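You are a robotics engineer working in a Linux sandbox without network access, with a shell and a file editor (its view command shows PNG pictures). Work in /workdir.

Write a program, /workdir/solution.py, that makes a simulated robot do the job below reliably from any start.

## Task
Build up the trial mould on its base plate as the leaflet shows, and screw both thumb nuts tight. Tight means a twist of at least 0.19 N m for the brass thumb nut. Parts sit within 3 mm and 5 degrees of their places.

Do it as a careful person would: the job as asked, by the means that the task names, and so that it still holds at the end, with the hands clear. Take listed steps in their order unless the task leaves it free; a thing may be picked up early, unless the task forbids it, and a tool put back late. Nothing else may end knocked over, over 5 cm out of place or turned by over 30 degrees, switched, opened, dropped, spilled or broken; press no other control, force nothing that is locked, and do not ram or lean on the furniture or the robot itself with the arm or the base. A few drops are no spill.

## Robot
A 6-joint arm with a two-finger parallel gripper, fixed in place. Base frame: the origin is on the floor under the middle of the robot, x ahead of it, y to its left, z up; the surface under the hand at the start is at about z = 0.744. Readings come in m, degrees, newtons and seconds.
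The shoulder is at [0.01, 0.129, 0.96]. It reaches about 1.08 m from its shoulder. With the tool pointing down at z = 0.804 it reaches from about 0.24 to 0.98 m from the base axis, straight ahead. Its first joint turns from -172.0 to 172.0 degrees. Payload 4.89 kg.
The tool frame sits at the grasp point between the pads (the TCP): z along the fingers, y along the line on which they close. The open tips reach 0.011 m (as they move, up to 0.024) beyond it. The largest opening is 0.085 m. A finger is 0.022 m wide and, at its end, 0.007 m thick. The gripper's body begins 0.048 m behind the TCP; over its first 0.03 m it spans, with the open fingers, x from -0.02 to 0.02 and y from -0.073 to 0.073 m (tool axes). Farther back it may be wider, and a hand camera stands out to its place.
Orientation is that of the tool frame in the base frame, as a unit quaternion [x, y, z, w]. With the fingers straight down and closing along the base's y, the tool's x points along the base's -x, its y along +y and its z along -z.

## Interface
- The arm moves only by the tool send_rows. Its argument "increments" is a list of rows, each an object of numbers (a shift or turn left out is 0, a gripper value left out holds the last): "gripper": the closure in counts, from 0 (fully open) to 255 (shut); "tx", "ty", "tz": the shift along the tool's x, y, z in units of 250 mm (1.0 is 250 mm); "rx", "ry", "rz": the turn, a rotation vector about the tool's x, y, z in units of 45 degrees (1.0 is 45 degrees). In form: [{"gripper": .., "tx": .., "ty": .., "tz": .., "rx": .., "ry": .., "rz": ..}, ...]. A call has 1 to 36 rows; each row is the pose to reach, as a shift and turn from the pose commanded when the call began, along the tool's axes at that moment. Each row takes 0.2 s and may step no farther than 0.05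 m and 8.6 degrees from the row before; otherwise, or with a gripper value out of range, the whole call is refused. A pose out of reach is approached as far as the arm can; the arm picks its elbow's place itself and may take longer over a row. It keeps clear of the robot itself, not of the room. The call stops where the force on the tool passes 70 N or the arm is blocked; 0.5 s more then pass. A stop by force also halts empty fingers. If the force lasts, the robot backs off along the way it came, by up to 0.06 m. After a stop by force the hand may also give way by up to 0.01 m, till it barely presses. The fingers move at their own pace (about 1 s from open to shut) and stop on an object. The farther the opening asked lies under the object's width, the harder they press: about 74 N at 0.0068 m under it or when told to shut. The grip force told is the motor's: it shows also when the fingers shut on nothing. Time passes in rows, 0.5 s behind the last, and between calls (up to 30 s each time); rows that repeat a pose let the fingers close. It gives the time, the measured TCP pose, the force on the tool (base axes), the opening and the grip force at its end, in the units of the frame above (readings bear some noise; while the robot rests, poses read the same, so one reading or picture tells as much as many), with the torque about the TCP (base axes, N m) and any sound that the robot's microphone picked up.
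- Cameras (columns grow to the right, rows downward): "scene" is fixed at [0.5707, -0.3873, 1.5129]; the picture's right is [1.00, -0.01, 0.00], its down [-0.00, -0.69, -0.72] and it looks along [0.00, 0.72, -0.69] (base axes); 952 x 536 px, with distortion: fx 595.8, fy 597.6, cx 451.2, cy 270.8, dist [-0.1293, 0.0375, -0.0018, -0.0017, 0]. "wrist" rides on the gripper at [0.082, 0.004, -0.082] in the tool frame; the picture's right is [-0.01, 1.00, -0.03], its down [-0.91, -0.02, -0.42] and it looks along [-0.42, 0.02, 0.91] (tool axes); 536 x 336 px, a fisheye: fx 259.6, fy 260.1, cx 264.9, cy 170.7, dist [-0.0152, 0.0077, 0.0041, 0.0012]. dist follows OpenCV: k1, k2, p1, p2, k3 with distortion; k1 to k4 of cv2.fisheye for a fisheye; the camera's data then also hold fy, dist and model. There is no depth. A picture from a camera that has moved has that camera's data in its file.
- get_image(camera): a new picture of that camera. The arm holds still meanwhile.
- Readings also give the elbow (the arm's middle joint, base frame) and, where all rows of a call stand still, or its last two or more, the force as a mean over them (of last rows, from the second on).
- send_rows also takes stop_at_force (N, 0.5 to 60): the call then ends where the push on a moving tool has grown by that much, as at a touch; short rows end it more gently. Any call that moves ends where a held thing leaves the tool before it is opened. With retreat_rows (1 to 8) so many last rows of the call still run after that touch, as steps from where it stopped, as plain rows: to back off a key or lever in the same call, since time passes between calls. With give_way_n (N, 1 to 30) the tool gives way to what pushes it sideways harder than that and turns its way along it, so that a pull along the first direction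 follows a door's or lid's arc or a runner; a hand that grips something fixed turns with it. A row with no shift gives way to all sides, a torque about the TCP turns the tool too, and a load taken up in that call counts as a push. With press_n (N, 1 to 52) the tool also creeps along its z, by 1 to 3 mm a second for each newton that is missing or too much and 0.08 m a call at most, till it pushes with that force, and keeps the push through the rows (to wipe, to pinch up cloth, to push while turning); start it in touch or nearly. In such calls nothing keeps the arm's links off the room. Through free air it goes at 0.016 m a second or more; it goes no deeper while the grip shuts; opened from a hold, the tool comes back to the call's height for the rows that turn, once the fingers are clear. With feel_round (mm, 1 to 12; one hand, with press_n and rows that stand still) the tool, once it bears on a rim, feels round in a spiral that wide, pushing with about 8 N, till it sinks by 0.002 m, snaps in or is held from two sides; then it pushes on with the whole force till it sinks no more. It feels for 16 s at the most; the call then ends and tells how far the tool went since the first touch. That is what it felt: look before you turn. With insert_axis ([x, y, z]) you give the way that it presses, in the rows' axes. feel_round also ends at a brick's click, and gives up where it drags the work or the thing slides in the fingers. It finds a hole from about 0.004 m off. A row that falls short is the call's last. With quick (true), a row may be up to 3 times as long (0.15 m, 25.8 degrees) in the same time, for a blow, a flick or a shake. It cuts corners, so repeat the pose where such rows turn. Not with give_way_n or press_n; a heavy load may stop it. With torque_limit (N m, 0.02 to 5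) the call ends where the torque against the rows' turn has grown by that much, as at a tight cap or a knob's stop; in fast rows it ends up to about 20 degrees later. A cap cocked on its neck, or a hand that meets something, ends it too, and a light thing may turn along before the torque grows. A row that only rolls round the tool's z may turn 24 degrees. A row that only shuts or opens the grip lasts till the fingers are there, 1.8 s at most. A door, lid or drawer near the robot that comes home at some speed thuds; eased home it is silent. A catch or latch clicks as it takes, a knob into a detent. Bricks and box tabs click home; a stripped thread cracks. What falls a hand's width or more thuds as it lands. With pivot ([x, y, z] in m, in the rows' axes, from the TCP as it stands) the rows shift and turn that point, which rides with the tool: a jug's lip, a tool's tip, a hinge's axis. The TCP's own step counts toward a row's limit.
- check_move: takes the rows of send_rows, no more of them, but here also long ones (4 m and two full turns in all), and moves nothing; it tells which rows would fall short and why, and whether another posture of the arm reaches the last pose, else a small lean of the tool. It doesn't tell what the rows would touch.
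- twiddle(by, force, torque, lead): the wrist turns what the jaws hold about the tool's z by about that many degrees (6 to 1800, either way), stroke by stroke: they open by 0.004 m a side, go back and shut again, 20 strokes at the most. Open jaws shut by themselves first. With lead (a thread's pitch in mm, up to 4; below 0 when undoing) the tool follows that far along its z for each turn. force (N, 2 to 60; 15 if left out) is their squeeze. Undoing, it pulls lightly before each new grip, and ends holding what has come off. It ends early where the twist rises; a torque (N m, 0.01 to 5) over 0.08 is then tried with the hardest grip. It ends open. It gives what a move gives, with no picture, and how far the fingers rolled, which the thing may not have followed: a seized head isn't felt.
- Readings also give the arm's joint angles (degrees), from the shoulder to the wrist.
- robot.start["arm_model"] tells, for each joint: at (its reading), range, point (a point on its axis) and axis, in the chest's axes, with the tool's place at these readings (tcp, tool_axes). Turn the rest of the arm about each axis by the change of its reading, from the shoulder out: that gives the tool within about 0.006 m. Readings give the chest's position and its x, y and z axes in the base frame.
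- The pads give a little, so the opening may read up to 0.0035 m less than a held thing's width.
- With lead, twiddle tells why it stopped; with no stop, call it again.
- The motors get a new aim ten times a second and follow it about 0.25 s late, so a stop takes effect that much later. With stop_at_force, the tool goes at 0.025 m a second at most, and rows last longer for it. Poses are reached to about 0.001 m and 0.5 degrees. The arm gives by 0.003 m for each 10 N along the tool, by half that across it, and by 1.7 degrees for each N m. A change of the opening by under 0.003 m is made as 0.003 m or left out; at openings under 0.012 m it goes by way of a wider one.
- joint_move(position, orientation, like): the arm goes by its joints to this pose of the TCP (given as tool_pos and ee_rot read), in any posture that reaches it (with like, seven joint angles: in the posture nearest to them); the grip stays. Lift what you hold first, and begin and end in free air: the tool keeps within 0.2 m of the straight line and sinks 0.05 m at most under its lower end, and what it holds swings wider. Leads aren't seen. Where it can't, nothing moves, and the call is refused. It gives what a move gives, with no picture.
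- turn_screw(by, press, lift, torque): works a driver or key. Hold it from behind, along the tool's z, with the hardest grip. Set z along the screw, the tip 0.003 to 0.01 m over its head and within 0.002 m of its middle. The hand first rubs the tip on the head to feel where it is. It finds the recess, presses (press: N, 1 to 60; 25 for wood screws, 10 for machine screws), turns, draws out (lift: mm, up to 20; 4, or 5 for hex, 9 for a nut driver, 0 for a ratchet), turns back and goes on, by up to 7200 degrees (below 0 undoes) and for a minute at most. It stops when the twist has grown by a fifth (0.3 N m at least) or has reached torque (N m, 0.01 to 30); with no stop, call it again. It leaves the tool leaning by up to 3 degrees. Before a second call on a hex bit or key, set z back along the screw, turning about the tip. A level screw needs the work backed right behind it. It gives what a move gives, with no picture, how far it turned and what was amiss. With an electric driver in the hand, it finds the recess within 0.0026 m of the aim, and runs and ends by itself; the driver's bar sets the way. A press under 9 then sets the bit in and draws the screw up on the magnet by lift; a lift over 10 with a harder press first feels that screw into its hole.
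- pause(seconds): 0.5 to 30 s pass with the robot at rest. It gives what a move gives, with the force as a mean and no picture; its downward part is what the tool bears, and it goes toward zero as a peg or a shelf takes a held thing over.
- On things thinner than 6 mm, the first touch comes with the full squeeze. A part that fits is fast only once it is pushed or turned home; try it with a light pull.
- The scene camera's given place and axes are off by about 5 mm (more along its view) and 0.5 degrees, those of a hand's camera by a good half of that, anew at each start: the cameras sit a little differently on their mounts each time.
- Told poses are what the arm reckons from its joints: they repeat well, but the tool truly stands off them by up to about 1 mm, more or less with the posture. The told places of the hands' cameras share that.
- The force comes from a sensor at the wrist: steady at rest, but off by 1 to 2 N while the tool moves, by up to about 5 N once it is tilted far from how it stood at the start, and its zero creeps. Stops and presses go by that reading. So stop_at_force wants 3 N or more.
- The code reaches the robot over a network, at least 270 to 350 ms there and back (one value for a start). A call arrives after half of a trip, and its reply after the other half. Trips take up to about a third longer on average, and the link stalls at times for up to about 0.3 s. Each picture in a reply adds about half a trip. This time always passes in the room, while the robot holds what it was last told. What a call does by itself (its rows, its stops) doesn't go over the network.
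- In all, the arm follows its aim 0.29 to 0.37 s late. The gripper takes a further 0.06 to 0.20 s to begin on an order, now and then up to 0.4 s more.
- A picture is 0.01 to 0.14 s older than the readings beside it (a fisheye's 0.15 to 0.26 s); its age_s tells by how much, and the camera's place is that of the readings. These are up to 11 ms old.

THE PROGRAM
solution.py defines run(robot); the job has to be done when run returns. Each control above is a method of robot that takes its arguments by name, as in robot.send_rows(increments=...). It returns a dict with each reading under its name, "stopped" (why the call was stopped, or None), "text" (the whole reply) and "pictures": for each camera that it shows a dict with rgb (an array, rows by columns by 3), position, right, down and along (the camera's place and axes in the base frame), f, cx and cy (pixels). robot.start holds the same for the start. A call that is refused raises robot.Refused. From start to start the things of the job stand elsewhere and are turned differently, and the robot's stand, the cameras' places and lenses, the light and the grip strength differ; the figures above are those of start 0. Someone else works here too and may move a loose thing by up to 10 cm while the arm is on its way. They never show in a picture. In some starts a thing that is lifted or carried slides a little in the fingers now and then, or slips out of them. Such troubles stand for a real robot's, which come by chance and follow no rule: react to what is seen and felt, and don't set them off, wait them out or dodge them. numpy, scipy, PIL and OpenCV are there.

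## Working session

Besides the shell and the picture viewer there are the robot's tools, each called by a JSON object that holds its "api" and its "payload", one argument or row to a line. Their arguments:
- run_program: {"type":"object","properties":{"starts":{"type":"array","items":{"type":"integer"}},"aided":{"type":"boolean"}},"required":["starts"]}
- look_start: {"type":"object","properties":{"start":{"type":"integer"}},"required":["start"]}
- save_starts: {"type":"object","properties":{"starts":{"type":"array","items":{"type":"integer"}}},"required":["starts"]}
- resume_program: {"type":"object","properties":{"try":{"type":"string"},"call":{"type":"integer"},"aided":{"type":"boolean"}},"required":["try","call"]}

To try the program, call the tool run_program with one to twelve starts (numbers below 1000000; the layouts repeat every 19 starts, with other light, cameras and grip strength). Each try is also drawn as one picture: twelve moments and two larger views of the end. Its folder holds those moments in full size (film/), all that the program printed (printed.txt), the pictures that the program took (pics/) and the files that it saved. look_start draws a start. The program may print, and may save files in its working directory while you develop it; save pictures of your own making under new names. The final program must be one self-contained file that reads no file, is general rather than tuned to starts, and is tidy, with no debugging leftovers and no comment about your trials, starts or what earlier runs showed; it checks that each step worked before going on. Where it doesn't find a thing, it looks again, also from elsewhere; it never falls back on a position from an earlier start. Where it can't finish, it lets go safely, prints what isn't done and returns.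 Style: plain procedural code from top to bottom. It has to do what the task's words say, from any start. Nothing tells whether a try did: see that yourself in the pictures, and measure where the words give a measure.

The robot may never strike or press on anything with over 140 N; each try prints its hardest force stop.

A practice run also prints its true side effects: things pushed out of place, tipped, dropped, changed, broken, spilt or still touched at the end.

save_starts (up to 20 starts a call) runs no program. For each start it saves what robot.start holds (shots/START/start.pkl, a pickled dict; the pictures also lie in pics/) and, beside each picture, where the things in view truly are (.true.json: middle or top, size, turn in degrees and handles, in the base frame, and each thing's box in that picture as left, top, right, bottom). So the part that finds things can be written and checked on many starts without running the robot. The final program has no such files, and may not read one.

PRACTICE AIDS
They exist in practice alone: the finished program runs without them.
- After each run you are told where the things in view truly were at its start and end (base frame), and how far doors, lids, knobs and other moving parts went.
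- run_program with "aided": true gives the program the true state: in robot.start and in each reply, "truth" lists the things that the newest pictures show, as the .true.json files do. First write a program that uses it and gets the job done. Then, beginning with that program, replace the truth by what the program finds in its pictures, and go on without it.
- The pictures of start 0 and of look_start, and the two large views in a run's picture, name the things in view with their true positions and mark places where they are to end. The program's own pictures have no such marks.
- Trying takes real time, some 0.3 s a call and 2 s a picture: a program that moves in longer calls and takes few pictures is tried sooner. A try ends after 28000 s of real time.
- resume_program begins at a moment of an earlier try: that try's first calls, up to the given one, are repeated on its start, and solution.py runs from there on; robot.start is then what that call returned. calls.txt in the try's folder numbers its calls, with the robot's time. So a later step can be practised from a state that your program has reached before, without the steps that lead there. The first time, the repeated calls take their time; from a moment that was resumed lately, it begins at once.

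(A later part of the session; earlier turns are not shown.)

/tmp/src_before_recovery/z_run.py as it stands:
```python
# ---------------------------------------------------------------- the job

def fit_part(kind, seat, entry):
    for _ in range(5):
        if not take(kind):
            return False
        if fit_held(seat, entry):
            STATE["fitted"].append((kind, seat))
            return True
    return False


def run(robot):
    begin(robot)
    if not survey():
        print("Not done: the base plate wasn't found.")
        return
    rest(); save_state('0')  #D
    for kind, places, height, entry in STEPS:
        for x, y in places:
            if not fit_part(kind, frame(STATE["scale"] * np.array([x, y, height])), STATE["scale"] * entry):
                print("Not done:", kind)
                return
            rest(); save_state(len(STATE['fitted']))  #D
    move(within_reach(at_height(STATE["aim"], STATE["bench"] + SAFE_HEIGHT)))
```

```bash
cd /workdir && cat src/k_fit.py src/z_run.py
```

```text
# ---------------------------------------------------------------- fitting a part

def settle(place):
    """Brings the held part to the place. The arm stops a little differently each time, so it tries till it is near."""
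    held = STATE["held"]
    marks = [(x, y, 0) for x, y, _, _ in shape_of(held["kind"]).get("holes", [(0, 0, 0, 0)])]
    goal, detour = place @ inv(held["pose"]), []
    for attempt in range(8):
        if not send(detour + poses_between(STATE["aim"], goal) + [goal] * 2):
            break
        mend_aim()
        miss = apply(STATE["pose"] @ held["pose"], marks) - apply(place, marks)
        turn = turn_between(goal, STATE["pose"])
        log('   settle', miss.mean(0), turn, '%.2f' % norm(miss[:, :2], axis=1).max())  #D
        if norm(miss[:, :2], axis=1).max() < 0.42 + 0.04 * attempt:
            break
        goal = frame(place[:3, 3] - STATE["pose"][:3, :3] @ held["pose"][:3, 3], goal[:3, :3])
        askew = np.radians(abs(turn[2])) * norm(marks, axis=1).max() > 0.2
        detour = [frame(goal[:3, 3] + [2.5, 2.5, 0], rot("z", 1.5 * askew) @ goal[:3, :3])]


def check_hold(view):
    """Measures how the part sits in the fingers, where it may have slid. False if the picture doesn't show it."""
    held, tool = STATE["held"], tool_pose(view)
    shape, axes = shape_of(held["kind"]), tool[:3, :3]
    pose, agreed = fit_pose([view], shape, tool @ held["pose"], [0.4, 0.3, 0.1, 0, 0.05, 0.1], (3, 2, 2), axes=axes)
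    slides = [fit_pose([view], shape, shifted(tool @ held["pose"], [0, 0, -sunk]), [0.05, 0.3, 1, 0, 0.05, 0.1], (3, 2, 2), axes=axes)
              for sunk in (3, 4.5, 6, 8, 10, 12)]
    slid, agreed_slid = max(slides, key=lambda fit: fit[1])
    for p, a in ((pose, agreed), (slid, agreed_slid)): log('  held %.2f' % a, (inv(tool) @ p - held['pose'])[:3, 3], turn_between(held['pose'], inv(tool) @ p), 'w %.1f' % STATE['opening'])  #D
    if agreed_slid > agreed + 0.12 and pose[2, 3] - slid[2, 3] > 2:
        log('SLID')  #D
        pose, agreed = slid, agreed_slid
    keep(view, 'hover ' + held['kind'], [(shape, pose)])  #D
    held.update({"pose": inv(tool) @ pose} if agreed > SEEN else {"sure": False})
    return agreed > SEEN


def way_round(seat):
    """The seat, turned the way round that leaves the hand the most room."""
    held = STATE["held"]
    across = 90 if held["kind"] in ("ejector pin", "leader pin") else 0

    def cost(turned):
        pose = STATE["base"] @ turned @ inv(held["pose"])
        looks_outward = turned[:3, 0] @ seat[:3, 3] > 1
        return (1e4 * (not reachable(shifted(pose, [0, 0, 100]))) + 3 * looks_outward + abs(arm_posture(pose)["roll"]) / 100
                + min(1e3, crowding(pose, hand_balls(held["opening"] + 8), solids_of(known_things()))))

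    return min((seat @ frame([0, 0, 0], rot("z", turn)) for turn in (across, across - 180)), key=cost)


def line_up(seat, entry):
    """Holds the part just over its guides. False if it has slipped out or has to be taken anew."""
    held = STATE["held"]
    kind, over = held["kind"], at_height(way_round(seat), entry + 14)
    carry(STATE["base"] @ over @ inv(held["pose"]))
    view = look()
    if not (STATE["held"] and check_hold(view)):
        return False
    covers = [(shape_of(other), STATE["base"] @ place) for other, place in STATE["fitted"]]
    covers.append((shape_of(kind), STATE["pose"] @ held["pose"]))
    base, agreed = fit_pose([view], shape_of("base"), STATE["base"], [0.2, 0.2, 0, 0, 0, 0], (2, 2), covers)
    log('  base %.2f' % agreed, (inv(STATE['base']) @ base)[:3, 3])  #D
    settle((base if agreed > 0.55 else STATE["base"]) @ at_height(over, entry + 5))
    return STATE["held"] is not None


def height_over(seat, held):
    return (inv(STATE["base"] @ seat) @ STATE["pose"] @ held["pose"])[2, 3]


def lower_onto(seat, near_enough, force):
    """Lowers the held part, feeling round where it catches. True once it bears on something near enough to its seat."""
    held = STATE["held"]
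    for attempt in range(4):
        if attempt:
            send([STATE["aim"]] * 2, press_n=force, feel_round=3, insert_axis=(-STATE["aim"][2, :3]).tolist())
            log('  felt', (inv(STATE["base"] @ seat) @ STATE["pose"] @ held["pose"])[:3, 3], STATE['force'])  #D
        if STATE["held"]:
            move(shifted(STATE["aim"], [0, 0, -height_over(seat, held) - 8]), step=5, stop_at_force=force)
        log('  lowered', (inv(STATE["base"] @ seat) @ STATE["pose"] @ held["pose"])[:3, 3], STATE['force'])  #D
        if not STATE["held"] or height_over(seat, held) < near_enough:
            break
    return STATE["held"] is not None and height_over(seat, held) < near_enough


def seen_over(view, kind, seat):
    """How high over its seat the picture shows the part; None if it doesn't show it there."""
    place = STATE["base"] @ seat
    fits = [fit_pose([view], shape_of(kind), shifted(place, [0, 0, z]), [0.1, 0.3, 3, 0, 0, 0], others=known_things())
            for z in (0, 4, 8)]
    pose, agreed = max(fits, key=lambda fit: fit[1])
    log('  seen over %.2f' % agreed, (inv(place) @ pose)[:3, 3])  #D
    keep(view, 'check ' + kind, [(shape_of(kind), pose)])  #D
    return pose[2, 3] - place[2, 3] if agreed > SEEN + 0.05 else None


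def screw_down(seat):
    """Runs the nut under the hand down its stud. True once it sits on the core plate and has taken the twist."""
    place, width, tight = STATE["base"] @ seat, 2 * shape_of("thumb nut")["cones"][0][2], False
    for _ in range(9):
        set_opening(width + 12)
        height = seen_over(look(), "thumb nut", seat)
        if height is None or tight and height < SEATED:
            return height is not None
        spot = place[:3, 3] + [0, 0, max(height, 0) + GRIP_HEIGHTS["thumb nut"]]
        move(grasp_pose(spot, pointing(angles_of(STATE["pose"])[0]), width, spot[2]), step=5, stop_at_force=6)
        reply = note(STATE["robot"].twiddle(by=1800, force=20, torque=NUT_TWIST, lead=1.25))
        STATE["aim"], tight = STATE["pose"], "torque asked" in str(reply["stopped"])
        log('  twiddled', reply['stopped'], (inv(place) @ STATE['pose'])[:3, 3], angles_of(STATE['pose']), STATE['opening'])  #D
    return False


def leave_seated(kind, seat):
    """Finishes a part that has been let go in its seat, and records it as fitted if it is then seen there."""
    done = kind != "thumb nut" or screw_down(seat)
    part = {"kind": kind, "pose": STATE["base"] @ seat}
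    move(shifted(STATE["aim"], rise_over(part, STATE["aim"]) - [0, 0, 15]), step=15)
    height = seen_over(look(), kind, seat)
    if done and height is not None and height < 3.5:
        STATE["fitted"].append((kind, seat))
    else:
        lose(add_part(kind, part["pose"]))


def fit_held(seat, entry):
    """Puts the held part into its seat. It stays in the hand if it won't go in."""
    kind = STATE["held"]["kind"]
    for _ in range(2):
        if not (STATE["held"] and line_up(seat, entry)):
            return
        over = shifted(STATE["aim"], [0, 0, 15])
        if lower_onto(seat, *((13, 6) if kind == "thumb nut" else (SEATED, 10))):
            let_go()
            leave_seated(kind, seat)
            return
        move(at_height(STATE["aim"], over[2, 3]), step=10)
    STATE["unsure"].append(apply(STATE["base"], seat[:3, 3]))


# ---------------------------------------------------------------- the job

def seat_under(part):
    """The empty seat in which a loose part has come to sit, or over which a nut sits on its stud; else None."""
    for kind, seat, _ in empty_seats():
        off = inv(STATE["base"] @ seat) @ part["pose"]
        if (kind == part["kind"] and off[2, 2] > 0.995 and norm(off[:2, 3]) < 3 and -4 < off[2, 3] < (13 if kind == "thumb nut" else SEATED)
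                and (is_round(kind) or abs(wrap(yaw_of(off), 180)) < 5)):
            return seat
    return None


def neighbours_of(parts):
    """The loose parts that stand near those parts, the nearest first."""
    things = [(shape_of(part["kind"]), part["pose"]) for part in parts]
    others = [other for other in STATE["loose"] if not other["lost"] and other["kind"] != "rack" and all(other is not part for part in parts)]
    return sorted((other for other in others if gap_between(other, things) < 50), key=lambda other: gap_between(other, things))


def make_room(parts):
    """For parts that can't be gripped: takes a neighbour away or else pushes one of them."""
    if all(take_one([other]) is None for other in neighbours_of(parts)) and not any(nudge(part) for part in parts):
        lose(parts[0])


def adopt(part, seat):
    """Finishes a part that was found in its seat."""
    forget(part)
    if part["kind"] == "thumb nut":
        spot = spot_of(part)
        travel(frame(spot + [0, 0, 60], pointing(heading_to(spot))), 45)
        leave_seated(part["kind"], seat)
    else:
        STATE["fitted"].append((part["kind"], seat))


def advance():
    """Does the next thing that the job needs."""
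    kind, seat, entry = empty_seats()[0]
    parts = [part for part in STATE["loose"] if not part["lost"] and part["kind"] != "rack"]
    wanted = [part for part in parts if part["kind"] == kind]
    for part in wanted:
        if seat_under(part) is not None:
            log('ADOPT', kind)  #D
            adopt(part, seat_under(part))
            return
    mould = known_things()[:1 + len(STATE["fitted"])]
    strays = [part for part in parts if not stands(part) and gap_between(part, mould) < 12]
    if not (strays or wanted):
        log('SEARCH', kind)  #D
        search_bench(kind)
        return
    ready = take_one(strays or wanted)
    if ready:
        fit_held(seat, entry)
        if kind == "ejector pin" and empty_seats()[0][0] != kind:
            STATE["unsure"].append(apply(STATE["base"], [0, 0, 40]))
    elif ready is None:
        log('NO GRASP', [part['kind'] for part in strays or wanted])  #D
        make_room(strays or wanted)
    if STATE["held"]:
        set_down()


def build_mould():
    """Works through the leaflet till all is fitted, or till many tries in a row have brought the job no farther."""
    most, tries = 0, 0
    while empty_seats() and tries < PATIENCE:
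        advance()
        while STATE["unsure"]:
            look_over(STATE["unsure"].pop())
        tries = 0 if len(STATE["fitted"]) > most else tries + 1
        most = max(most, len(STATE["fitted"]))
        rest(); save_state()  #D


def run(robot):
    begin(robot)
    if not survey():
        print("Not done: the base plate wasn't found.")
        return
    rest(); save_state()  #D
    build_mould()
    move(within_reach(at_height(STATE["aim"], STATE["bench"] + SAFE_HEIGHT)))
    if empty_seats():
        print("Not done:", ", ".join(kind for kind, _, _ in empty_seats()))
```

{"api": "run_program", "payload": {
  "starts": [135,136,138,139,141,142,143,144]
}}

```text
start 135: the program ran to its end; ended at 1595 s after 637 calls; force stops 0; side effects: none; picture: runs/023_start135/film.png
truly, at the start (base frame, m): black ejector plate middle [0.411, 0.757, 0.755], turned 130.0 degrees; red retainer plate middle [0.541, 0.612, 0.754], turned 131.0 degrees; silver core plate middle [0.226, 0.679, 0.759], turned -52.0 degrees; ejector pin middle [0.692, 0.383, 0.796], turned -27.0 degrees; ejector pin middle [0.718, 0.362, 0.796], turned -14.0 degrees; ejector pin middle [0.744, 0.341, 0.796], turned 49.0 degrees; ejector pin middle [0.77, 0.32, 0.796], turned -136.0 degrees; brass stop collar middle [0.73, 0.467, 0.754], turned 95.0 degrees; blue return spring middle [0.617, 0.517, 0.762], turned -13.0 degrees; grey riser block middle [0.594, 0.313, 0.778], turned 114.0 degrees; copper core insert middle [0.524, 0.218, 0.759], turned 28.0 degrees; black leader pin middle [0.657, 0.18, 0.773], turned -65.0 degrees; brass stop collar middle [0.698, 0.483, 0.754], turned -142.0 degrees; blue return spring middle [0.716, 0.288, 0.762], turned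 -179.0 degrees; grey riser block middle [0.354, 0.507, 0.778], turned -111.0 degrees; copper core insert middle [0.386, 0.4, 0.759], turned 35.0 degrees
truly, at the end (base frame, m): black ejector plate middle [0.532, 0.475, 0.781], turned 132.0 degrees; red retainer plate middle [0.533, 0.474, 0.791], turned 132.0 degrees; silver core plate middle [0.533, 0.475, 0.833], turned -48.0 degrees; grey riser block middle [0.479, 0.533, 0.794], turned -48.0 degrees; copper core insert middle [0.548, 0.458, 0.843], turned 132.0 degrees; black leader pin middle [0.468, 0.522, 0.853], turned 37.0 degrees; grey riser block middle [0.586, 0.416, 0.794], turned -48.0 degrees; copper core insert middle [0.517, 0.491, 0.843], turned -47.0 degrees; black leader pin middle [0.597, 0.427, 0.853], turned 109.0 degrees; brass thumb nut middle [0.491, 0.543, 0.851], turned -29.0 degrees; brass thumb nut middle [0.573, 0.405, 0.851], turned -84.0 degrees; pin rack middle [0.758, 0.329, 0.759], turned -39.0 degrees; leaflet middle [0.754, 0.723, 0.881], turned -46.0 degrees

start 136: the program ran to its end; ended at 3073 s after 1223 calls; force stops 0; side effects: none; picture: runs/023_start136/film.png
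truly, at the start (base frame, m): black ejector plate middle [0.705, 0.653, 0.752], turned 161.0 degrees; red retainer plate middle [0.401, 0.563, 0.751], turned -114.0 degrees; silver core plate middle [0.325, 0.721, 0.756], turned 42.0 degrees; ejector pin middle [0.772, 0.471, 0.797], turned -148.0 degrees; ejector pin middle [0.801, 0.449, 0.797], turned 0.0 degrees; ejector pin middle [0.83, 0.426, 0.797], turned -34.0 degrees; ejector pin middle [0.859, 0.403, 0.797], turned 141.0 degrees; brass stop collar middle [0.714, 0.436, 0.751], turned 55.0 degrees; blue return spring middle [0.783, 0.141, 0.759], turned 139.0 degrees; grey riser block middle [0.518, 0.379, 0.777], turned -56.0 degrees; copper core insert middle [0.665, 0.242, 0.757], turned -10.0 degrees; black leader pin middle [0.819, 0.573, 0.771], turned -79.0 degrees; brass stop collar middle [0.84, 0.185, 0.751], turned 34.0 degrees; blue return spring middle [0.735, 0.344, 0.759], turned 53.0 degrees; grey riser block middle [0.551, 0.291, 0.777], turned -77.0 degrees; copper core insert middle [0.599, 0.383, 0.757], turned -46.0 degrees
truly, at the end (base frame, m): black ejector plate middle [0.615, 0.542, 0.78], turned 133.0 degrees; red retainer plate middle [0.614, 0.542, 0.792], turned 133.0 degrees; silver core plate middle [0.614, 0.542, 0.837], turned -47.0 degrees; ejector pin middle [0.641, 0.533, 0.82], turned 1.0 degrees; ejector pin middle [0.607, 0.569, 0.82], turned 101.0 degrees; grey riser block middle [0.556, 0.605, 0.795], turned 133.0 degrees; copper core insert middle [0.632, 0.524, 0.849], turned -47.0 degrees; black leader pin middle [0.686, 0.491, 0.859], turned 106.0 degrees; grey riser block middle [0.674, 0.478, 0.795], turned -47.0 degrees; copper core insert middle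 [0.598, 0.56, 0.849], turned 133.0 degrees; black leader pin middle [0.543, 0.593, 0.859], turned 145.0 degrees; brass thumb nut middle [0.568, 0.617, 0.857], turned -70.0 degrees; brass thumb nut middle [0.661, 0.467, 0.857], turned -108.0 degrees; pin rack middle [0.846, 0.413, 0.756], turned -38.0 degrees; leaflet middle [0.791, 0.808, 0.876], turned -45.0 degrees

start 138: the program ran to its end; ended at 3245 s after 1349 calls; force stops 0; side effects: none; picture: runs/023_start138/film.png
truly, at the start (base frame, m): black ejector plate middle [0.3, 0.564, 0.741], turned 54.0 degrees; red retainer plate middle [0.487, 0.701, 0.74], turned -84.0 degrees; silver core plate middle [0.158, 0.68, 0.745], turned 117.0 degrees; ejector pin middle [0.67, 0.409, 0.786], turned -51.0 degrees; ejector pin middle [0.692, 0.379, 0.786], turned -87.0 degrees; ejector pin middle [0.713, 0.349, 0.786], turned 10.0 degrees; ejector pin middle [0.734, 0.318, 0.786], turned 147.0 degrees; brass stop collar middle [0.836, 0.372, 0.74], turned 20.0 degrees; blue return spring middle [0.443, 0.308, 0.748], turned 144.0 degrees; grey riser block middle [0.368, 0.491, 0.766], turned -122.0 degrees; copper core insert middle [0.748, 0.148, 0.746], turned -75.0 degrees; black leader pin middle [0.823, 0.136, 0.76], turned 21.0 degrees; brass stop collar middle [0.359, 0.417, 0.74], turned -171.0 degrees; blue return spring middle [0.773, 0.472, 0.748], turned 76.0 degrees; grey riser block middle [0.609, 0.503, 0.766], turned -111.0 degrees; copper core insert middle [0.581, 0.275, 0.746], turned 5.0 degrees
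truly, at the end (base frame, m): black ejector plate middle [0.492, 0.502, 0.769], turned -46.0 degrees; red retainer plate middle [0.492, 0.503, 0.781], turned -47.0 degrees; silver core plate middle [0.492, 0.503, 0.826], turned 134.0 degrees; grey riser block middle [0.432, 0.565, 0.783], turned -46.0 degrees; copper core insert middle [0.509, 0.485, 0.838], turned 134.0 degrees; black leader pin middle [0.42, 0.553, 0.848], turned 121.0 degrees; grey riser block middle [0.552, 0.439, 0.783], turned -47.0 degrees; copper core insert middle [0.475, 0.521, 0.838], turned -46.0 degrees; black leader pin middle [0.565, 0.452, 0.848], turned 109.0 degrees; brass thumb nut middle [0.539, 0.428, 0.846], turned 54.0 degrees; brass thumb nut middle [0.445, 0.577, 0.846], turned -76.0 degrees; pin rack middle [0.725, 0.332, 0.745], turned -55.0 degrees; leaflet middle [0.708, 0.751, 0.86], turned -46.0 degrees

start 139: the program ran to its end; ended at 1977 s after 783 calls; force stops 0; side effects: none; picture: runs/023_start139/film.png
truly, at the start (base frame, m): black ejector plate middle [0.455, 0.295, 0.749], turned -114.0 degrees; red retainer plate middle [0.331, 0.688, 0.748], turned -54.0 degrees; silver core plate middle [0.242, 0.504, 0.753], turned 121.0 degrees; ejector pin middle [0.717, 0.323, 0.79], turned 77.0 degrees; ejector pin middle [0.75, 0.321, 0.79], turned -87.0 degrees; ejector pin middle [0.784, 0.318, 0.79], turned -141.0 degrees; ejector pin middle [0.818, 0.316, 0.79], turned 59.0 degrees; brass stop collar middle [0.597, 0.221, 0.748], turned -39.0 degrees; blue return spring middle [0.886, 0.132, 0.756], turned 32.0 degrees; grey riser block middle [0.391, 0.562, 0.772], turned 64.0 degrees; copper core insert middle [0.669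, 0.241, 0.753], turned -111.0 degrees; black leader pin middle [0.801, 0.077, 0.767], turned 16.0 degrees; brass stop collar middle [0.342, 0.37, 0.748], turned -105.0 degrees; blue return spring middle [0.567, 0.262, 0.756], turned 107.0 degrees; grey riser block middle [0.671, 0.421, 0.772], turned 125.0 degrees; copper core insert middle [0.586, 0.139, 0.753], turned 98.0 degrees
truly, at the end (base frame, m): black ejector plate middle [0.526, 0.424, 0.775], turned -43.0 degrees; red retainer plate middle [0.527, 0.424, 0.786], turned -43.0 degrees; silver core plate middle [0.526, 0.424, 0.827], turned 137.0 degrees; grey riser block middle [0.468, 0.478, 0.788], turned -44.0 degrees; copper core insert middle [0.51, 0.44, 0.837], turned 137.0 degrees; black leader pin middle [0.595, 0.383, 0.847], turned -57.0 degrees; grey riser block middle [0.584, 0.371, 0.788], turned -42.0 degrees; copper core insert middle [0.543, 0.409, 0.837], turned 137.0 degrees; black leader pin middle [0.458, 0.467, 0.847], turned -48.0 degrees; brass thumb nut middle [0.479, 0.49, 0.845], turned -9.0 degrees; brass thumb nut middle [0.574, 0.359, 0.845], turned 66.0 degrees; pin rack middle [0.803, 0.317, 0.753], turned -4.0 degrees; leaflet middle [0.706, 0.696, 0.873], turned -43.0 degrees

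start 141: the program ran to its end; ended at 1880 s after 722 calls; force stops 0; side effects: none; picture: runs/023_start141/film.png
truly, at the start (base frame, m): black ejector plate middle [0.395, 0.722, 0.738], turned -40.0 degrees; red retainer plate middle [0.468, 0.834, 0.737], turned -72.0 degrees; silver core plate middle [0.278, 0.621, 0.741], turned -40.0 degrees; ejector pin middle [0.737, 0.548, 0.776], turned 127.0 degrees; ejector pin middle [0.768, 0.541, 0.776], turned -46.0 degrees; ejector pin middle [0.799, 0.535, 0.776], turned -23.0 degrees; ejector pin middle [0.83, 0.529, 0.776], turned 55.0 degrees; brass stop collar middle [0.622, 0.753, 0.737], turned -85.0 degrees; blue return spring middle [0.585, 0.333, 0.744], turned 140.0 degrees; grey riser block middle [0.468, 0.556, 0.759], turned 165.0 degrees; copper core insert middle [0.757, 0.475, 0.742], turned 59.0 degrees; black leader pin middle [0.902, 0.283, 0.754], turned 78.0 degrees; brass stop collar middle [0.67, 0.331, 0.737], turned -17.0 degrees; blue return spring middle [0.85, 0.172, 0.744], turned -56.0 degrees; grey riser block middle [0.666, 0.429, 0.759], turned -31.0 degrees; copper core insert middle [0.967, 0.394, 0.742], turned 22.0 degrees
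truly, at the end (base frame, m): black ejector plate middle [0.561, 0.592, 0.762], turned -41.0 degrees; red retainer plate middle [0.561, 0.592, 0.772], turned -41.0 degrees; silver core plate middle [0.561, 0.592, 0.811], turned -41.0 degrees; grey riser block middle [0.617, 0.543, 0.774], turned 139.0 degrees; copper core insert middle [0.545, 0.606, 0.82], turned -41.0 degrees; black leader pin middle [0.496, 0.629, 0.829], turned 177.0 degrees; grey riser block middle [0.505, 0.641, 0.774], turned 140.0 degrees; copper core insert middle [0.578, 0.577, 0.82], turned -41.0 degrees; black leader pin middle [0.627, 0.554, 0.829], turned 178.0 degrees; brass thumb nut middle [0.515, 0.651, 0.827], turned -3.0 degrees; brass thumb nut middle [0.607, 0.532, 0.827], turned 27.0 degrees; pin rack middle [0.816, 0.532, 0.741], turned -11.0 degrees; leaflet middle [0.778, 0.804, 0.856], turned -39.0 degrees

start 142: the program ran to its end; ended at 1839 s after 702 calls; force stops 0; side effects: none; picture: runs/023_start142/film.png
truly, at the start (base frame, m): black ejector plate middle [0.432, 0.831, 0.743], turned -34.0 degrees; red retainer plate middle [0.369, 0.478, 0.742], turned 121.0 degrees; silver core plate middle [0.284, 0.684, 0.747], turned -19.0 degrees; ejector pin middle [0.698, 0.42, 0.785], turned 47.0 degrees; ejector pin middle [0.726, 0.399, 0.785], turned 171.0 degrees; ejector pin middle [0.753, 0.379, 0.785], turned 17.0 degrees; ejector pin middle [0.781, 0.358, 0.785], turned 152.0 degrees; brass stop collar middle [0.451, 0.37, 0.742], turned 155.0 degrees; blue return spring middle [0.868, 0.198, 0.75], turned 171.0 degrees; grey riser block middle [0.502, 0.708, 0.767], turned -37.0 degrees; copper core insert middle [0.699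, 0.219, 0.747], turned -16.0 degrees; black leader pin middle [0.571, 0.565, 0.761], turned -177.0 degrees; brass stop collar middle [0.953, 0.381, 0.742], turned -138.0 degrees; blue return spring middle [0.531, 0.398, 0.75], turned -135.0 degrees; grey riser block middle [0.559, 0.244, 0.767], turned -119.0 degrees; copper core insert middle [0.764, 0.481, 0.747], turned -10.0 degrees
truly, at the end (base frame, m): black ejector plate middle [0.531, 0.523, 0.769], turned 134.0 degrees; red retainer plate middle [0.531, 0.523, 0.78], turned 134.0 degrees; silver core plate middle [0.531, 0.523, 0.823], turned -46.0 degrees; grey riser block middle [0.587, 0.464, 0.783], turned 134.0 degrees; copper core insert middle [0.547, 0.506, 0.834], turned -46.0 degrees; black leader pin middle [0.599, 0.476, 0.844], turned 7.0 degrees; grey riser block middle [0.474, 0.581, 0.783], turned 134.0 degrees; copper core insert middle [0.515, 0.54, 0.834], turned 134.0 degrees; black leader pin middle [0.462, 0.571, 0.844], turned -101.0 degrees; brass thumb nut middle [0.575, 0.453, 0.841], turned 146.0 degrees; brass thumb nut middle [0.486, 0.593, 0.841], turned -176.0 degrees; pin rack middle [0.769, 0.367, 0.747], turned -37.0 degrees; leaflet middle [0.768, 0.765, 0.868], turned -48.0 degrees

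start 143: the program ran to its end; ended at 2125 s after 837 calls; force stops 0; side effects: none; picture: runs/023_start143/film.png
truly, at the start (base frame, m): black ejector plate middle [0.276, 0.648, 0.756], turned -43.0 degrees; red retainer plate middle [0.599, 0.692, 0.755], turned -78.0 degrees; silver core plate middle [0.437, 0.791, 0.76], turned -72.0 degrees; ejector pin middle [0.701, 0.444, 0.8], turned 94.0 degrees; ejector pin middle [0.732, 0.425, 0.8], turned 5.0 degrees; ejector pin middle [0.763, 0.406, 0.8], turned 104.0 degrees; ejector pin middle [0.793, 0.387, 0.8], turned 69.0 degrees; brass stop collar middle [0.718, 0.258, 0.755], turned 140.0 degrees; blue return spring middle [0.63, 0.386, 0.764], turned -9.0 degrees; grey riser block middle [0.571, 0.257, 0.781], turned 71.0 degrees; copper core insert middle [0.971, 0.366, 0.761], turned -93.0 degrees; black leader pin middle [0.689, 0.513, 0.775], turned -138.0 degrees; brass stop collar middle [0.662, 0.199, 0.755], turned -119.0 degrees; blue return spring middle [0.675, 0.358, 0.764], turned 146.0 degrees; grey riser block middle [0.655, 0.279, 0.781], turned -55.0 degrees; copper core insert middle [0.512, 0.4, 0.761], turned -36.0 degrees
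truly, at the end (base frame, m): black ejector plate middle [0.57, 0.555, 0.784], turned -46.0 degrees; red retainer plate middle [0.569, 0.555, 0.795], turned -46.0 degrees; silver core plate middle [0.57, 0.555, 0.84], turned -46.0 degrees; grey riser block middle [0.629, 0.493, 0.798], turned 134.0 degrees; copper core insert middle [0.587, 0.537, 0.851], turned -46.0 degrees; black leader pin middle [0.499, 0.605, 0.861], turned -114.0 degrees; grey riser block middle [0.511, 0.616, 0.798], turned 134.0 degrees; copper core insert middle [0.553, 0.573, 0.851], turned -46.0 degrees; black leader pin middle [0.641, 0.505, 0.861], turned -20.0 degrees; brass thumb nut middle [0.523, 0.628, 0.859], turned -3.0 degrees; brass thumb nut middle [0.616, 0.481, 0.859], turned -179.0 degrees; pin rack middle [0.78, 0.395, 0.76], turned -32.0 degrees; leaflet middle [0.769, 0.817, 0.882], turned -47.0 degrees

start 144: the program ran to its end; ended at 5712 s after 2661 calls; force stops 0; side effects: tm riser0 on the floor; picture: runs/023_start144/film.png
truly, at the start (base frame, m): black ejector plate middle [0.374, 0.766, 0.751], turned -25.0 degrees; red retainer plate middle [0.467, 0.852, 0.75], turned 95.0 degrees; silver core plate middle [0.262, 0.702, 0.756], turned -42.0 degrees; ejector pin middle [0.752, 0.511, 0.796], turned 83.0 degrees; ejector pin middle [0.786, 0.499, 0.796], turned -75.0 degrees; ejector pin middle [0.821, 0.487, 0.796], turned -117.0 degrees; ejector pin middle [0.856, 0.475, 0.796], turned -56.0 degrees; brass stop collar middle [0.5, 0.5, 0.75], turned 125.0 degrees; blue return spring middle [0.705, 0.625, 0.759], turned 140.0 degrees; grey riser block middle [0.402, 0.606, 0.777], turned -77.0 degrees; copper core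 insert middle [0.717, 0.401, 0.756], turned -130.0 degrees; black leader pin middle [0.761, 0.639, 0.771], turned 100.0 degrees; brass stop collar middle [0.398, 0.49, 0.75], turned -83.0 degrees; blue return spring middle [0.838, 0.279, 0.759], turned 13.0 degrees; grey riser block middle [0.619, 0.501, 0.777], turned -117.0 degrees; copper core insert middle [0.56, 0.414, 0.756], turned -109.0 degrees
truly, at the end (base frame, m): black ejector plate middle [0.541, 0.637, 0.779], turned -38.0 degrees; red retainer plate middle [0.541, 0.637, 0.791], turned 142.0 degrees; silver core plate middle [0.262, 0.702, 0.756], turned -42.0 degrees; ejector pin middle [0.529, 0.662, 0.819], turned -6.0 degrees; ejector pin middle [0.568, 0.631, 0.819], turned -165.0 degrees; ejector pin middle [0.513, 0.642, 0.819], turned -26.0 degrees; ejector pin middle [0.552, 0.611, 0.819], turned -15.0 degrees; blue return spring middle [0.584, 0.602, 0.81], turned -67.0 degrees; grey riser block middle [-0.069, 0.389, 0.018], turned -47.0 degrees; copper core insert middle [0.717, 0.401, 0.756], turned -130.0 degrees; black leader pin middle [0.761, 0.639, 0.771], turned 100.0 degrees; blue return spring middle [0.498, 0.671, 0.81], turned 27.0 degrees; grey riser block middle [0.474, 0.691, 0.794], turned 141.0 degrees; copper core insert middle [0.56, 0.414, 0.756], turned -109.0 degrees; black leader pin middle [0.636, 0.346, 0.771], turned -108.0 degrees; brass thumb nut middle [0.73, 0.233, 0.753], turned 5.0 degrees
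Not done: riser block, core plate, core insert, core insert, thumb nut, thumb nut, leader pin, leader pin
```

```bash
cd /workdir; dev/S 023 > /tmp/s.txt; wc /tmp/s.txt; grep -n "==" /tmp/s.txt; awk '/023_start144/,0' /tmp/s.txt | head -120 | cut -c1-130
```

```text
  859  7134 34020 /tmp/s.txt
2:== 023_start135 layout 2 1592.9 state 25_19
33:== 023_start136 layout 3 3071.2 state 40_19
156:== 023_start138 layout 5 3243.4 state 45_19
305:== 023_start139 layout 6 1974.8 state 29_19
366:== 023_start141 layout 8 1878.5 state 28_19
415:== 023_start142 layout 9 1837.2 state 28_19
459:== 023_start143 layout 10 2123.4 state 32_19
534:== 023_start144 layout 11 5710.2 state 59_11
== 023_start144 layout 11 5710.2 state 59_11
 157 pick stop collar [-20 0 0] cost 0 
 176 INJECTED
 182 DROPPED stop collar [497 672 136] 31.5
 183 look over [-56 -0 -11]
 205 stray stop collar 0.88 88/-0 tilt 1 [-22 -38 5]
 232 stray stop collar 0.82 80/0 tilt 1 [-21 -38 5]
 237 pick stop collar [-35 0 0] cost 62 STRAY [-0 1 0] open 35
 253 set down [3 -100 -16] [-30 0 0] up 1
 264 look over [3 -99 -11]
 286 stray stop collar 0.88 104/-0 tilt 1 [3 -99 -13]
 371 pick ejector plate [-24 0 0] cost 0 
 391 INJECTED
 393 DROPPED ejector plate [400 740 93] 63.8
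 395 look over [-174 -8 -10]
 417 stray ejector plate 0.78 203/129 tilt 0 [-209 -11 -11]
 465 pick epin [-29 0 0] cost 0 
 482 INJECTED
 487 DROPPED epin [545 652 65] 18.599999999999998
 488 look over [-6 15 23]
 513 stray epin 0.52 30/28 tilt 90 [51 -7 29]
 541 stray epin 0.48 24/23 tilt 91 [52 -7 30]
 545 pick epin [-65 -36 0] cost 242 STRAY [1 -0 0] open 28
 558 sight epin [-0 1 0] agree 0.40
 563 sight epin [-0 -2 -0] agree 0.26
 566 look over [51 -6 30]
 588 stray epin 0.49 25/25 tilt 94 [54 -10 28]
 615 stray epin 0.45 20/18 tilt 89 [51 -7 29]
 620 pick epin [-93 -29 0] cost 281 STRAY [0 -1 0] open 28
 625 sight epin [2 -1 0] agree 0.42
 630 sight epin [2 0 0] agree 0.24
 633 look over [52 -7 29]
 655 stray epin 0.52 28/24 tilt 90 [51 -7 29]
 683 stray epin 0.45 21/18 tilt 87 [55 -10 29]
 688 pick epin [114 44 0] cost 266 STRAY [0 1 0] open 28
 706 sight epin [-0 -0 0] agree 0.42
 712 look over [54 -10 30]
 736 stray epin 0.56 32/24 tilt 89 [55 -9 29]
 763 stray epin 0.48 21/19 tilt 89 [55 -9 29]
 768 pick epin [115 -36 0] cost 255 STRAY [1 0 0] open 28
 779 BLOCKED [1 -0 13]
 781 look over [54 -9 29]
 803 stray epin 0.51 28/25 tilt 90 [54 -9 30]
 830 stray epin 0.47 23/18 tilt 90 [55 -9 29]
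 835 pick epin [-65 56 0] cost 278 STRAY [-1 0 0] open 28
 853 sight epin [0 0 -1] agree 0.39
 861 STUCK
 865 look over [56 -9 29]
 888 stray epin 0.52 26/23 tilt 85 [55 -8 31]
 914 stray epin 0.51 23/22 tilt 88 [51 -5 31]
 919 pick epin [-54 -36 0] cost 392 STRAY [0 -1 0] open 28
 924 sight epin [1 -2 0] agree 0.43
 930 sight epin [-0 0 0] agree 0.33
 932 look over [53 -6 31]
 955 stray epin 0.53 29/28 tilt 90 [55 -8 30]
 982 stray epin 0.46 23/22 tilt 93 [51 -7 34]
 987 pick epin [-71 0 0] cost 490 STRAY [1 0 0] open 23
 997 sight epin [0 -0 -0] agree 0.32
 999 look over [51 -5 34]
1021 stray epin 0.57 33/30 tilt 90 [55 -8 29]
1049 stray epin 0.51 26/25 tilt 92 [57 -9 30]
1053 pick epin [-95 -29 0] cost 517 STRAY [-0 -1 0] open 35
1059 sight epin [1 -0 0] agree 0.42
1064 sight epin [1 -1 -1] agree 0.33
1067 look over [57 -9 30]
1089 stray epin 0.54 27/27 tilt 89 [51 -5 30]
1115 stray epin 0.48 22/21 tilt 89 [55 -8 30]
1120 pick epin [85 -36 0] cost 300 STRAY [-1 -0 0] open 35
1132 BLOCKED [-0 -1 60]
1133 look over [56 -10 30]
1156 stray epin 0.55 30/27 tilt 90 [54 -8 29]
1183 stray epin 0.50 25/22 tilt 90 [55 -8 29]
1188 pick epin [140 -36 0] cost 334 STRAY [1 -0 0] open 35
1206 STUCK
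1210 look over [56 -9 29]
1233 stray epin 0.55 34/32 tilt 91 [41 -4 30]
1260 stray epin 0.50 29/25 tilt 91 [41 -4 30]
1265 pick epin [138 -29 0] cost 401 STRAY [-1 0 0] open 28
1282 DROPPED epin [547 637 76] 0.0
1282 look over [44 0 -17]
1305 stray epin 0.49 28/28 tilt 94 [36 -14 31]
1331 stray epin 0.51 34/27 tilt 93 [37 -15 29]
1337 pick epin [131 -36 0] cost 228 STRAY [0 -1 0] open 23
1347 BLOCKED [-1 1 5]
1349 look over [36 -15 29]
1372 stray epin 0.49 30/29 tilt 85 [37 -14 31]
1399 stray epin 0.46 23/22 tilt 91 [37 -14 30]
1404 pick epin [159 -29 0] cost 365 STRAY [0 -1 0] open 35
1418 DROPPED epin [528 625 68] 0.0
1418 look over [36 -6 -18]
1442 stray epin 0.48 24/23 tilt 86 [37 -9 31]
1468 stray epin 0.48 27/22 tilt 94 [36 -10 30]
1472 pick epin [163 -29 0] cost 260 STRAY [-1 1 0] open 28
1489 SAYS heard: thud
1489 DROPPED epin [527 622 101] 0.0
1489 look over [35 -6 -17]
1511 stray epin 0.53 32/28 tilt 91 [38 -11 30]
1537 stray epin 0.50 30/23 tilt 92 [38 -11 29]
1542 pick epin [152 -29 0] cost 268 STRAY [1 -1 0] open 23
1558 set down [59 -106 -16] [180 57 0] up 1
1573 look over [59 -107 23]
1596 stray epin 0.72 65/45 tilt 0 [56 -109 22]
1596 look over [38 -11 29]
1791 pick retainer plate [-85 10 0] cost 11 
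1807 INJECTED
1809 DROPPED retainer plate [478 816 66] 63.8
1811 look over [-161 101 -11]
1833 stray retainer plate 0.85 233/-4 tilt 180 [-193 123 -13]
1927 pick return spring [-20 0 0] cost 0 
1945 INJECTED
1949 DROPPED return spring [584 602 124] 29.6
1950 look over [56 0 -2]
1972 stray return spring 0.67 37/0 tilt 85 [81 37 8]
1997 stray return spring 0.62 37/0 tilt 91 [82 37 8]
2001 pick return spring [173 -22 0] cost 245 STRAY [-1 -1 0] open 33
2026 set down [59 -106 -16] [180 58 0] up 1
2040 look over [60 -106 -2]
2064 stray return spring 0.77 99/0 tilt 0 [57 -108 -3]
2064 look over [82 37 8]
2133 pick riser block [-77 0 0] cost 1 
```

```bash
cd /workdir && awk '/023_start144/,0' /tmp/s.txt | sed -n '120,145p' | cut -c1-130; echo; sed -n '2,155p' /tmp/s.txt | grep -v "look over" | cut -c1-110
```

```text
2133 pick riser block [-77 0 0] cost 1 
2153 INJECTED
2160 SAYS heard: thud
2160 DROPPED riser block [460 676 145] 73.0
2161 look over [-87 -20 16]
2184 stray riser block 0.40 20/17 tilt 26 [-69 239 23]
2189 pick riser block [-117 0 0] cost 1 
2244 SEARCH riser block
2287 look over [159 450 -16]
2313 stray riser block 0.39 14/10 tilt 141 [87 235 76]
2313 look over [-341 428 -16]
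2340 stray riser block 0.26 1/-0 tilt 87 [-504 447 8]
2340 look over [112 -36 -16]
2367 stray riser block 0.16 3/1 tilt 92 [57 0 66]
2367 look over [-112 -35 -16]
2395 stray riser block 0.21 5/3 tilt 43 [-86 229 29]
2400 SEARCH riser block
2442 look over [229 451 -16]
2467 stray riser block 0.40 15/14 tilt 131 [327 391 20]
2467 look over [-257 419 -16]
2494 stray riser block 0.26 6/4 tilt 97 [-204 218 95]
2494 look over [-586 230 -17]
2521 stray riser block 0.40 7/5 tilt 154 [-587 451 24]
2521 look over [112 32 -16]
2550 stray riser block 0.57 32/29 tilt 38 [100 255 21]
2576 stray riser block 0.41 16/10 tilt 139 [53 213 64]

== 023_start135 layout 2 1592.9 state 25_19
 246 pick ejector plate [-50 0 0] cost 0 
 266 INJECTED
 269 DROPPED ejector plate [394 631 66] 59.5
 293 stray ejector plate 0.76 193/122 tilt 0 [-239 21 -10]
 338 pick epin [-39 0 0] cost 0 
 354 INJECTED
 359 DROPPED epin [526 498 67] 17.9
 384 stray epin 0.62 50/21 tilt 0 [8 19 58]
 410 stray epin 0.58 43/23 tilt 0 [8 19 58]
 416 pick epin [-24 0 0] cost 40 STRAY [1 1 0] open 22
 435 set down [19 -98 -15] [-30 0 0] up 1
 469 stray epin 0.63 51/27 tilt 0 [19 -98 20]
 535 pick epin [-39 0 0] cost 0 
 572 seen over 0.41 [-0 0 -0]
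 703 pick return spring [-30 0 0] cost 0 
 718 INJECTED
 723 DROPPED return spring [552 532 78] 27.2
 749 stray return spring 0.72 85/3 tilt 1 [-25 65 -3]
 966 pick core insert [35 0 0] cost 1 
 981 INJECTED
 984 DROPPED core insert [452 445 78] 52.8
1010 stray core insert 0.75 105/6 tilt 0 [-37 -107 -6]
1299 pick thumb nut [30 -6 0] cost 51 
1317 set down [312 -12 -15] [30 -6 0] up 1
== 023_start136 layout 3 3071.2 state 40_19
 314 pick epin [-38 0 0] cost 0 
 331 INJECTED
 335 DROPPED epin [642 532 112] 18.4
 359 stray epin 0.48 37/35 tilt 91 [66 117 -12]
 387 stray epin 0.47 34/24 tilt 91 [66 116 -13]
 464 pick epin [44 0 0] cost 447 STRAY [-0 1 0] open 23
 482 set down [-204 74 -9] [210 -2 0] up -0
 524 stray epin 0.53 44/34 tilt 93 [-213 37 -14]
 551 stray epin 0.42 26/20 tilt 94 [-213 36 -13]
 556 pick epin [30 -36 0] cost 106 STRAY [0 -1 0] open 23
 575 set down [-240 -22 -16] [-60 56 0] up 1
 613 stray epin 0.66 59/32 tilt 0 [-240 -22 22]
 682 pick retainer plate [66 0 0] cost 1 
 700 INJECTED
 706 DROPPED retainer plate [615 541 128] 64.0
 729 stray retainer plate 0.91 242/34 tilt 180 [-10 -102 -12]
 729 record fitted pin 0.17
 729 record fitted pin 0.20
 729 record fitted pin 0.16
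 729 record fitted pin 0.15
 729 stray epin 0.50 33/31 tilt 108 [13 84 -4]
 729 stray epin 0.48 34/30 tilt 92 [-38 87 -10]
 729 stray epin 0.50 31/25 tilt 107 [52 68 -4]
 729 stray epin 0.50 24/19 tilt 127 [-4 57 9]
 774 stray epin 0.42 23/18 tilt 105 [13 84 -3]
 801 stray epin 0.44 26/21 tilt 92 [-40 87 -13]
 827 stray epin 0.42 23/21 tilt 106 [52 68 -2]
 852 stray epin 0.48 23/23 tilt 129 [-4 57 9]
 857 pick epin [-103 0 0] cost 450 STRAY [1 -1 0] open 23
 872 sight epin [1 0 0] agree 0.40
 884 set down [-166 -118 -9] [-90 2 0] up -0
 924 stray epin 0.45 31/26 tilt 90 [-194 -91 -12]
 950 stray epin 0.40 22/19 tilt 92 [-194 -91 -13]
 976 record epin 0.41 [-2 -2 0]
 976 record epin 0.47 [-0 -2 0]
 976 stray epin 0.45 22/22 tilt 126 [-3 58 8]
1003 stray epin 0.46 24/15 tilt 129 [-3 57 8]
1009 pick epin [11 0 0] cost 458 STRAY [-1 -0 0] open 23
1030 set down [-242 62 -9] [-90 -16 0] up -0
1070 stray epin 0.46 31/29 tilt 92 [-213 34 -13]
1070 record epin 0.42 [-1 -1 0]
1070 stray epin 0.48 36/29 tilt 92 [-194 -94 -13]
1099 stray epin 0.41 24/17 tilt 93 [-213 33 -13]
1124 stray epin 0.41 25/17 tilt 92 [-194 -91 -13]
1152 record epin 0.43 [-4 -2 0]
1152 record epin 0.46 [-3 -1 0]
1155 pick epin [44 0 0] cost 472 STRAY [-1 1 0] open 23
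1177 set down [473 -59 -10] [-120 -15 0] up -0
1219 stray epin 0.44 28/25 tilt 93 [487 -99 -14]
1245 stray epin 0.42 22/20 tilt 86 [489 -99 -10]
1274 record epin 0.36 [-1 -1 0]
1274 stray epin 0.47 23/15 tilt 128 [-4 58 7]
1301 stray epin 0.46 21/12 tilt 128 [-4 58 8]
1307 pick epin [40 10 0] cost 472 STRAY [-1 0 0] open 23
1315 sight epin [0 -0 0] agree 0.40
1328 set down [184 -117 -10] [60 -28 0] up -0
1335 SAYS heard: thud
1335 DROPPED epin [661 410 149] 0.0
1358 stray epin 0.50 32/27 tilt 77 [77 -72 -3]
1385 stray epin 0.49 31/18 tilt 76 [77 -71 -4]
1411 record epin 0.46 [-1 2 0]
1413 pick epin [-137 -15 -19] cost 207 STRAY [1 -1 0] open 23
1421 sight epin [-1 -1 0] agree -1.00
1427 sight epin [0 -0 -0] agree -1.00
1434 set down [172 -79 -16] [-90 57 0] up 1
1471 stray epin 0.65 59/33 tilt 0 [173 -79 22]
1536 pick epin [-119 -29 0] cost 87 STRAY [-0 -1 0] open 23
1547 sight epin [-1 -1 0] agree 0.33
1570 stray epin 0.46 32/30 tilt 94 [489 -99 -11]
1596 stray epin 0.43 25/18 tilt 90 [489 -99 -11]
1601 pick epin [-89 -36 0] cost 106 STRAY [0 -1 0] open 23
1615 sight epin [1 -3 0] agree 0.44
1626 set down [-195 -91 -16] [-90 56 0] up 1
1662 stray epin 0.64 54/28 tilt 0 [-194 -91 22]
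1662 record epin 0.47 [3 -0 0]
1706 pick epin [91 -36 0] cost 106 STRAY [1 -1 0] open 23
1718 sight epin [-2 -2 0] agree 0.41
1724 sight epin [-0 1 -0] agree 0.40
1730 set down [-181 -77 -16] [120 56 0] up 1
1768 stray epin 0.67 58/32 tilt 0 [-180 -76 22]
1807 pick epin [61 -36 0] cost 107 STRAY [0 -1 0] open 23
1817 sight epin [-2 0 0] agree 0.38
1826 DROPPED epin [894 151 28] 0.0
1851 stray epin 0.47 34/22 tilt 93 [489 -100 -14]
1876 stray epin 0.41 23/20 tilt 90 [490 -100 -12]
1881 pick epin [63 -36 0] cost 107 STRAY [0 -1 0] open 23
1898 set down [441 -84 -17] [90 56 0] up 1
1936 stray epin 0.65 53/32 tilt 0 [442 -83 22]
2172 pick riser block [-77 0 0] cost 0 
2193 INJECTED
2198 DROPPED riser block [674 478 145] 72.3
2222 stray riser block 0.73 86/52 tilt 89 [148 63 17]
2227 pick riser block [36 -36 0] cost 111 STRAY [0 -1 0] open 77
2248 set down [201 -78 -16] [-60 54 0] up 1
2288 stray riser block 0.81 137/75 tilt 180 [201 -78 14]
2982 pick leader pin [40 -10 0] cost 11 
2999 INJECTED
3002 DROPPED leader pin [795 562 71] 23.2
3027 stray leader pin 0.70 83/50 tilt 1 [114 163 8]
```

```bash
cd /workdir && sed -n '156,305p' /tmp/s.txt | grep -v "look over" | cut -c1-100
```

```text
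== 023_start138 layout 5 3243.4 state 45_19
 157 pick stop collar [-70 0 0] cost 0 
 185 SAYS heard: thud
 185 DROPPED stop collar [651 508 137] 0.0
 207 stray stop collar 0.82 90/-0 tilt 1 [145 119 -13]
 213 pick stop collar [-70 0 0] cost 0 
 229 sight stop collar [0 -0 -0] agree 0.07
 253 stray stop collar 0.83 96/-0 tilt 2 [-90 -175 -13]
 259 pick stop collar [-0 0 0] cost 0 
 277 INJECTED
 281 DROPPED stop collar [441 535 126] 31.7
 304 stray stop collar 0.81 68/0 tilt 2 [-63 -27 5]
 332 stray stop collar 0.84 88/0 tilt 0 [-63 -28 5]
 336 pick stop collar [63 0 0] cost 79 STRAY [-1 -0 0] open 35
 357 set down [17 -99 -16] [90 -0 0] up 1
 391 stray stop collar 0.81 94/0 tilt 2 [16 -98 -12]
 494 pick ejector plate [54 0 0] cost 52 
 512 set down [-241 8 -16] [60 0 0] up 1
 512 INJECTED
 517 DROPPED ejector plate [332 683 20] 63.5
 543 stray ejector plate 0.76 186/131 tilt 0 [-243 11 -11]
 549 pick ejector plate [59 0 0] cost 1 
 566 DROPPED ejector plate [332 685 58] 40.0
 590 stray ejector plate 0.72 174/121 tilt 0 [-243 10 -11]
 671 pick epin [-35 0 0] cost 0 
 686 INJECTED
 690 DROPPED epin [550 477 111] 18.700000000000003
 715 stray epin 0.52 32/27 tilt 88 [143 50 8]
 743 stray epin 0.48 29/25 tilt 88 [143 49 8]
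 748 pick epin [126 -36 0] cost 192 STRAY [-1 0 0] open 28
 758 sight epin [-2 -0 0] agree 0.43
 764 sight epin [-0 0 -0] agree 0.27
 788 stray epin 0.48 28/22 tilt 88 [143 49 8]
 816 stray epin 0.50 32/21 tilt 88 [143 49 8]
 821 pick epin [155 -36 0] cost 213 STRAY [1 -1 0] open 28
 826 sight epin [2 -1 0] agree 0.44
 832 sight epin [-1 0 -1] agree 0.35
 856 stray epin 0.52 33/32 tilt 92 [143 50 10]
 883 stray epin 0.47 31/26 tilt 88 [143 49 8]
 888 pick epin [126 -36 0] cost 345 STRAY [0 1 0] open 28
 894 sight epin [-2 0 0] agree 0.41
 899 sight epin [-1 -1 -0] agree 0.33
 923 stray epin 0.49 30/22 tilt 90 [142 50 9]
 950 stray epin 0.48 29/21 tilt 88 [143 49 8]
 955 pick epin [155 -36 0] cost 357 STRAY [-0 1 0] open 21
 960 sight epin [2 -1 0] agree 0.40
 966 sight epin [1 -1 0] agree 0.38
 971 set down [255 -22 -16] [-60 56 0] up 1
1014 stray epin 0.63 56/32 tilt 0 [251 -23 22]
1207 pick retainer plate [-85 0 0] cost 1 
1224 INJECTED
1228 DROPPED retainer plate [492 511 140] 64.4
1251 stray retainer plate 0.81 215/29 tilt 180 [-47 109 -12]
1251 record fitted pin 0.24
1251 stray epin 0.33 10/10 tilt 27 [-37 222 23]
1262 SEARCH epin
1330 stray epin 0.38 8/7 tilt 107 [-474 460 -7]
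1360 stray epin 0.35 11/11 tilt 21 [135 263 88]
1386 stray epin 0.36 16/13 tilt 10 [18 240 26]
1413 stray epin 0.53 24/14 tilt 131 [6 -46 10]
1441 stray epin 0.50 26/10 tilt 133 [7 -47 11]
1446 pick epin [49 0 0] cost 480 STRAY [-1 -0 0] open 23
1455 sight epin [-2 1 0] agree 0.37
1461 sight epin [2 -2 -1] agree 0.44
1468 set down [-227 22 -9] [0 43 0] up -0
1508 stray epin 0.54 38/33 tilt 93 [-256 -6 -10]
1533 stray epin 0.47 34/27 tilt 93 [-256 -7 -10]
1561 pick epin [-0 -36 0] cost 106 STRAY [0 -1 0] open 23
1582 set down [-268 -21 -16] [-60 56 0] up 1
1619 stray epin 0.70 69/44 tilt 0 [-269 -21 22]
1719 pick return spring [-40 0 0] cost 0 
1735 INJECTED
1741 SAYS heard: thud
1741 DROPPED return spring [451 491 137] 28.400000000000002
1765 stray return spring 0.57 55/1 tilt 90 [-2 -64 -9]
1790 stray return spring 0.53 48/0 tilt 91 [-2 -64 -8]
1794 pick return spring [115 -36 -20] cost 265 STRAY [-0 1 0] open 33
1812 set down [73 -97 -16] [180 54 0] up 1
1850 stray return spring 0.76 98/2 tilt 1 [77 -100 -3]
1955 pick riser block [58 0 0] cost 1 
1971 INJECTED
1975 DROPPED riser block [409 540 145] 72.4
1999 stray riser block 0.74 129/79 tilt 180 [-99 -103 14]
2114 pick core plate [-63 0 0] cost 1 
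2135 INJECTED
2141 DROPPED core plate [432 548 147] 72.4
2164 stray core plate 0.78 226/171 tilt 0 [-160 -76 -7]
2251 pick core insert [-74 -3 0] cost 5 
2270 INJECTED
2275 DROPPED core insert [569 394 127] 57.2
2298 stray core insert 0.82 129/5 tilt 179 [202 -45 -6]
2298 record thumb nut 0.27 [-3 -1 0]
2298 record leader pin 0.23 [0 -0 0]
2298 stray thumb nut 0.79 79/21 tilt 0 [150 -63 -10]
2298 stray leader pin 0.60 59/32 tilt 93 [212 14 -10]
2298 stray leader pin 0.60 59/32 tilt 93 [212 15 -10]
2333 stray leader pin 0.47 35/20 tilt 91 [212 14 -10]
2593 pick thumb nut [20 0 0] cost 0 
2609 INJECTED
2615 DROPPED thumb nut [539 428 148] 37.6
2637 stray thumb nut 0.72 59/13 tilt 1 [83 3 94]
2662 stray thumb nut 0.75 66/14 tilt 2 [83 3 94]
2668 pick thumb nut [-105 0 0] cost 49 STRAY [-1 1 0] open 41
2690 set down [172 -80 -16] [-120 -0 0] up 1
2725 stray thumb nut 0.82 87/19 tilt 1 [172 -80 -9]
2971 pick leader pin [-60 0 0] cost 0 
2990 INJECTED
2992 DROPPED leader pin [727 203 70] 22.3
3017 stray leader pin 0.66 76/46 tilt 1 [438 -24 8]
3065 pick leader pin [181 -29 0] cost 421 STRAY [0 1 0] open 33
3086 set down [213 -37 -16] [180 58 0] up 1
3122 stray leader pin 0.64 65/43 tilt 93 [240 -40 -10]
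3149 stray leader pin 0.53 45/22 tilt 93 [240 -40 -10]
3153 pick leader pin [127 -36 0] cost 102 STRAY [0 1 0] open 27
3169 set down [256 -50 -16] [150 57 0] up 1
3205 stray leader pin 0.65 78/44 tilt 0 [255 -50 7]
== 023_start139 layout 6 1974.8 state 29_19
```

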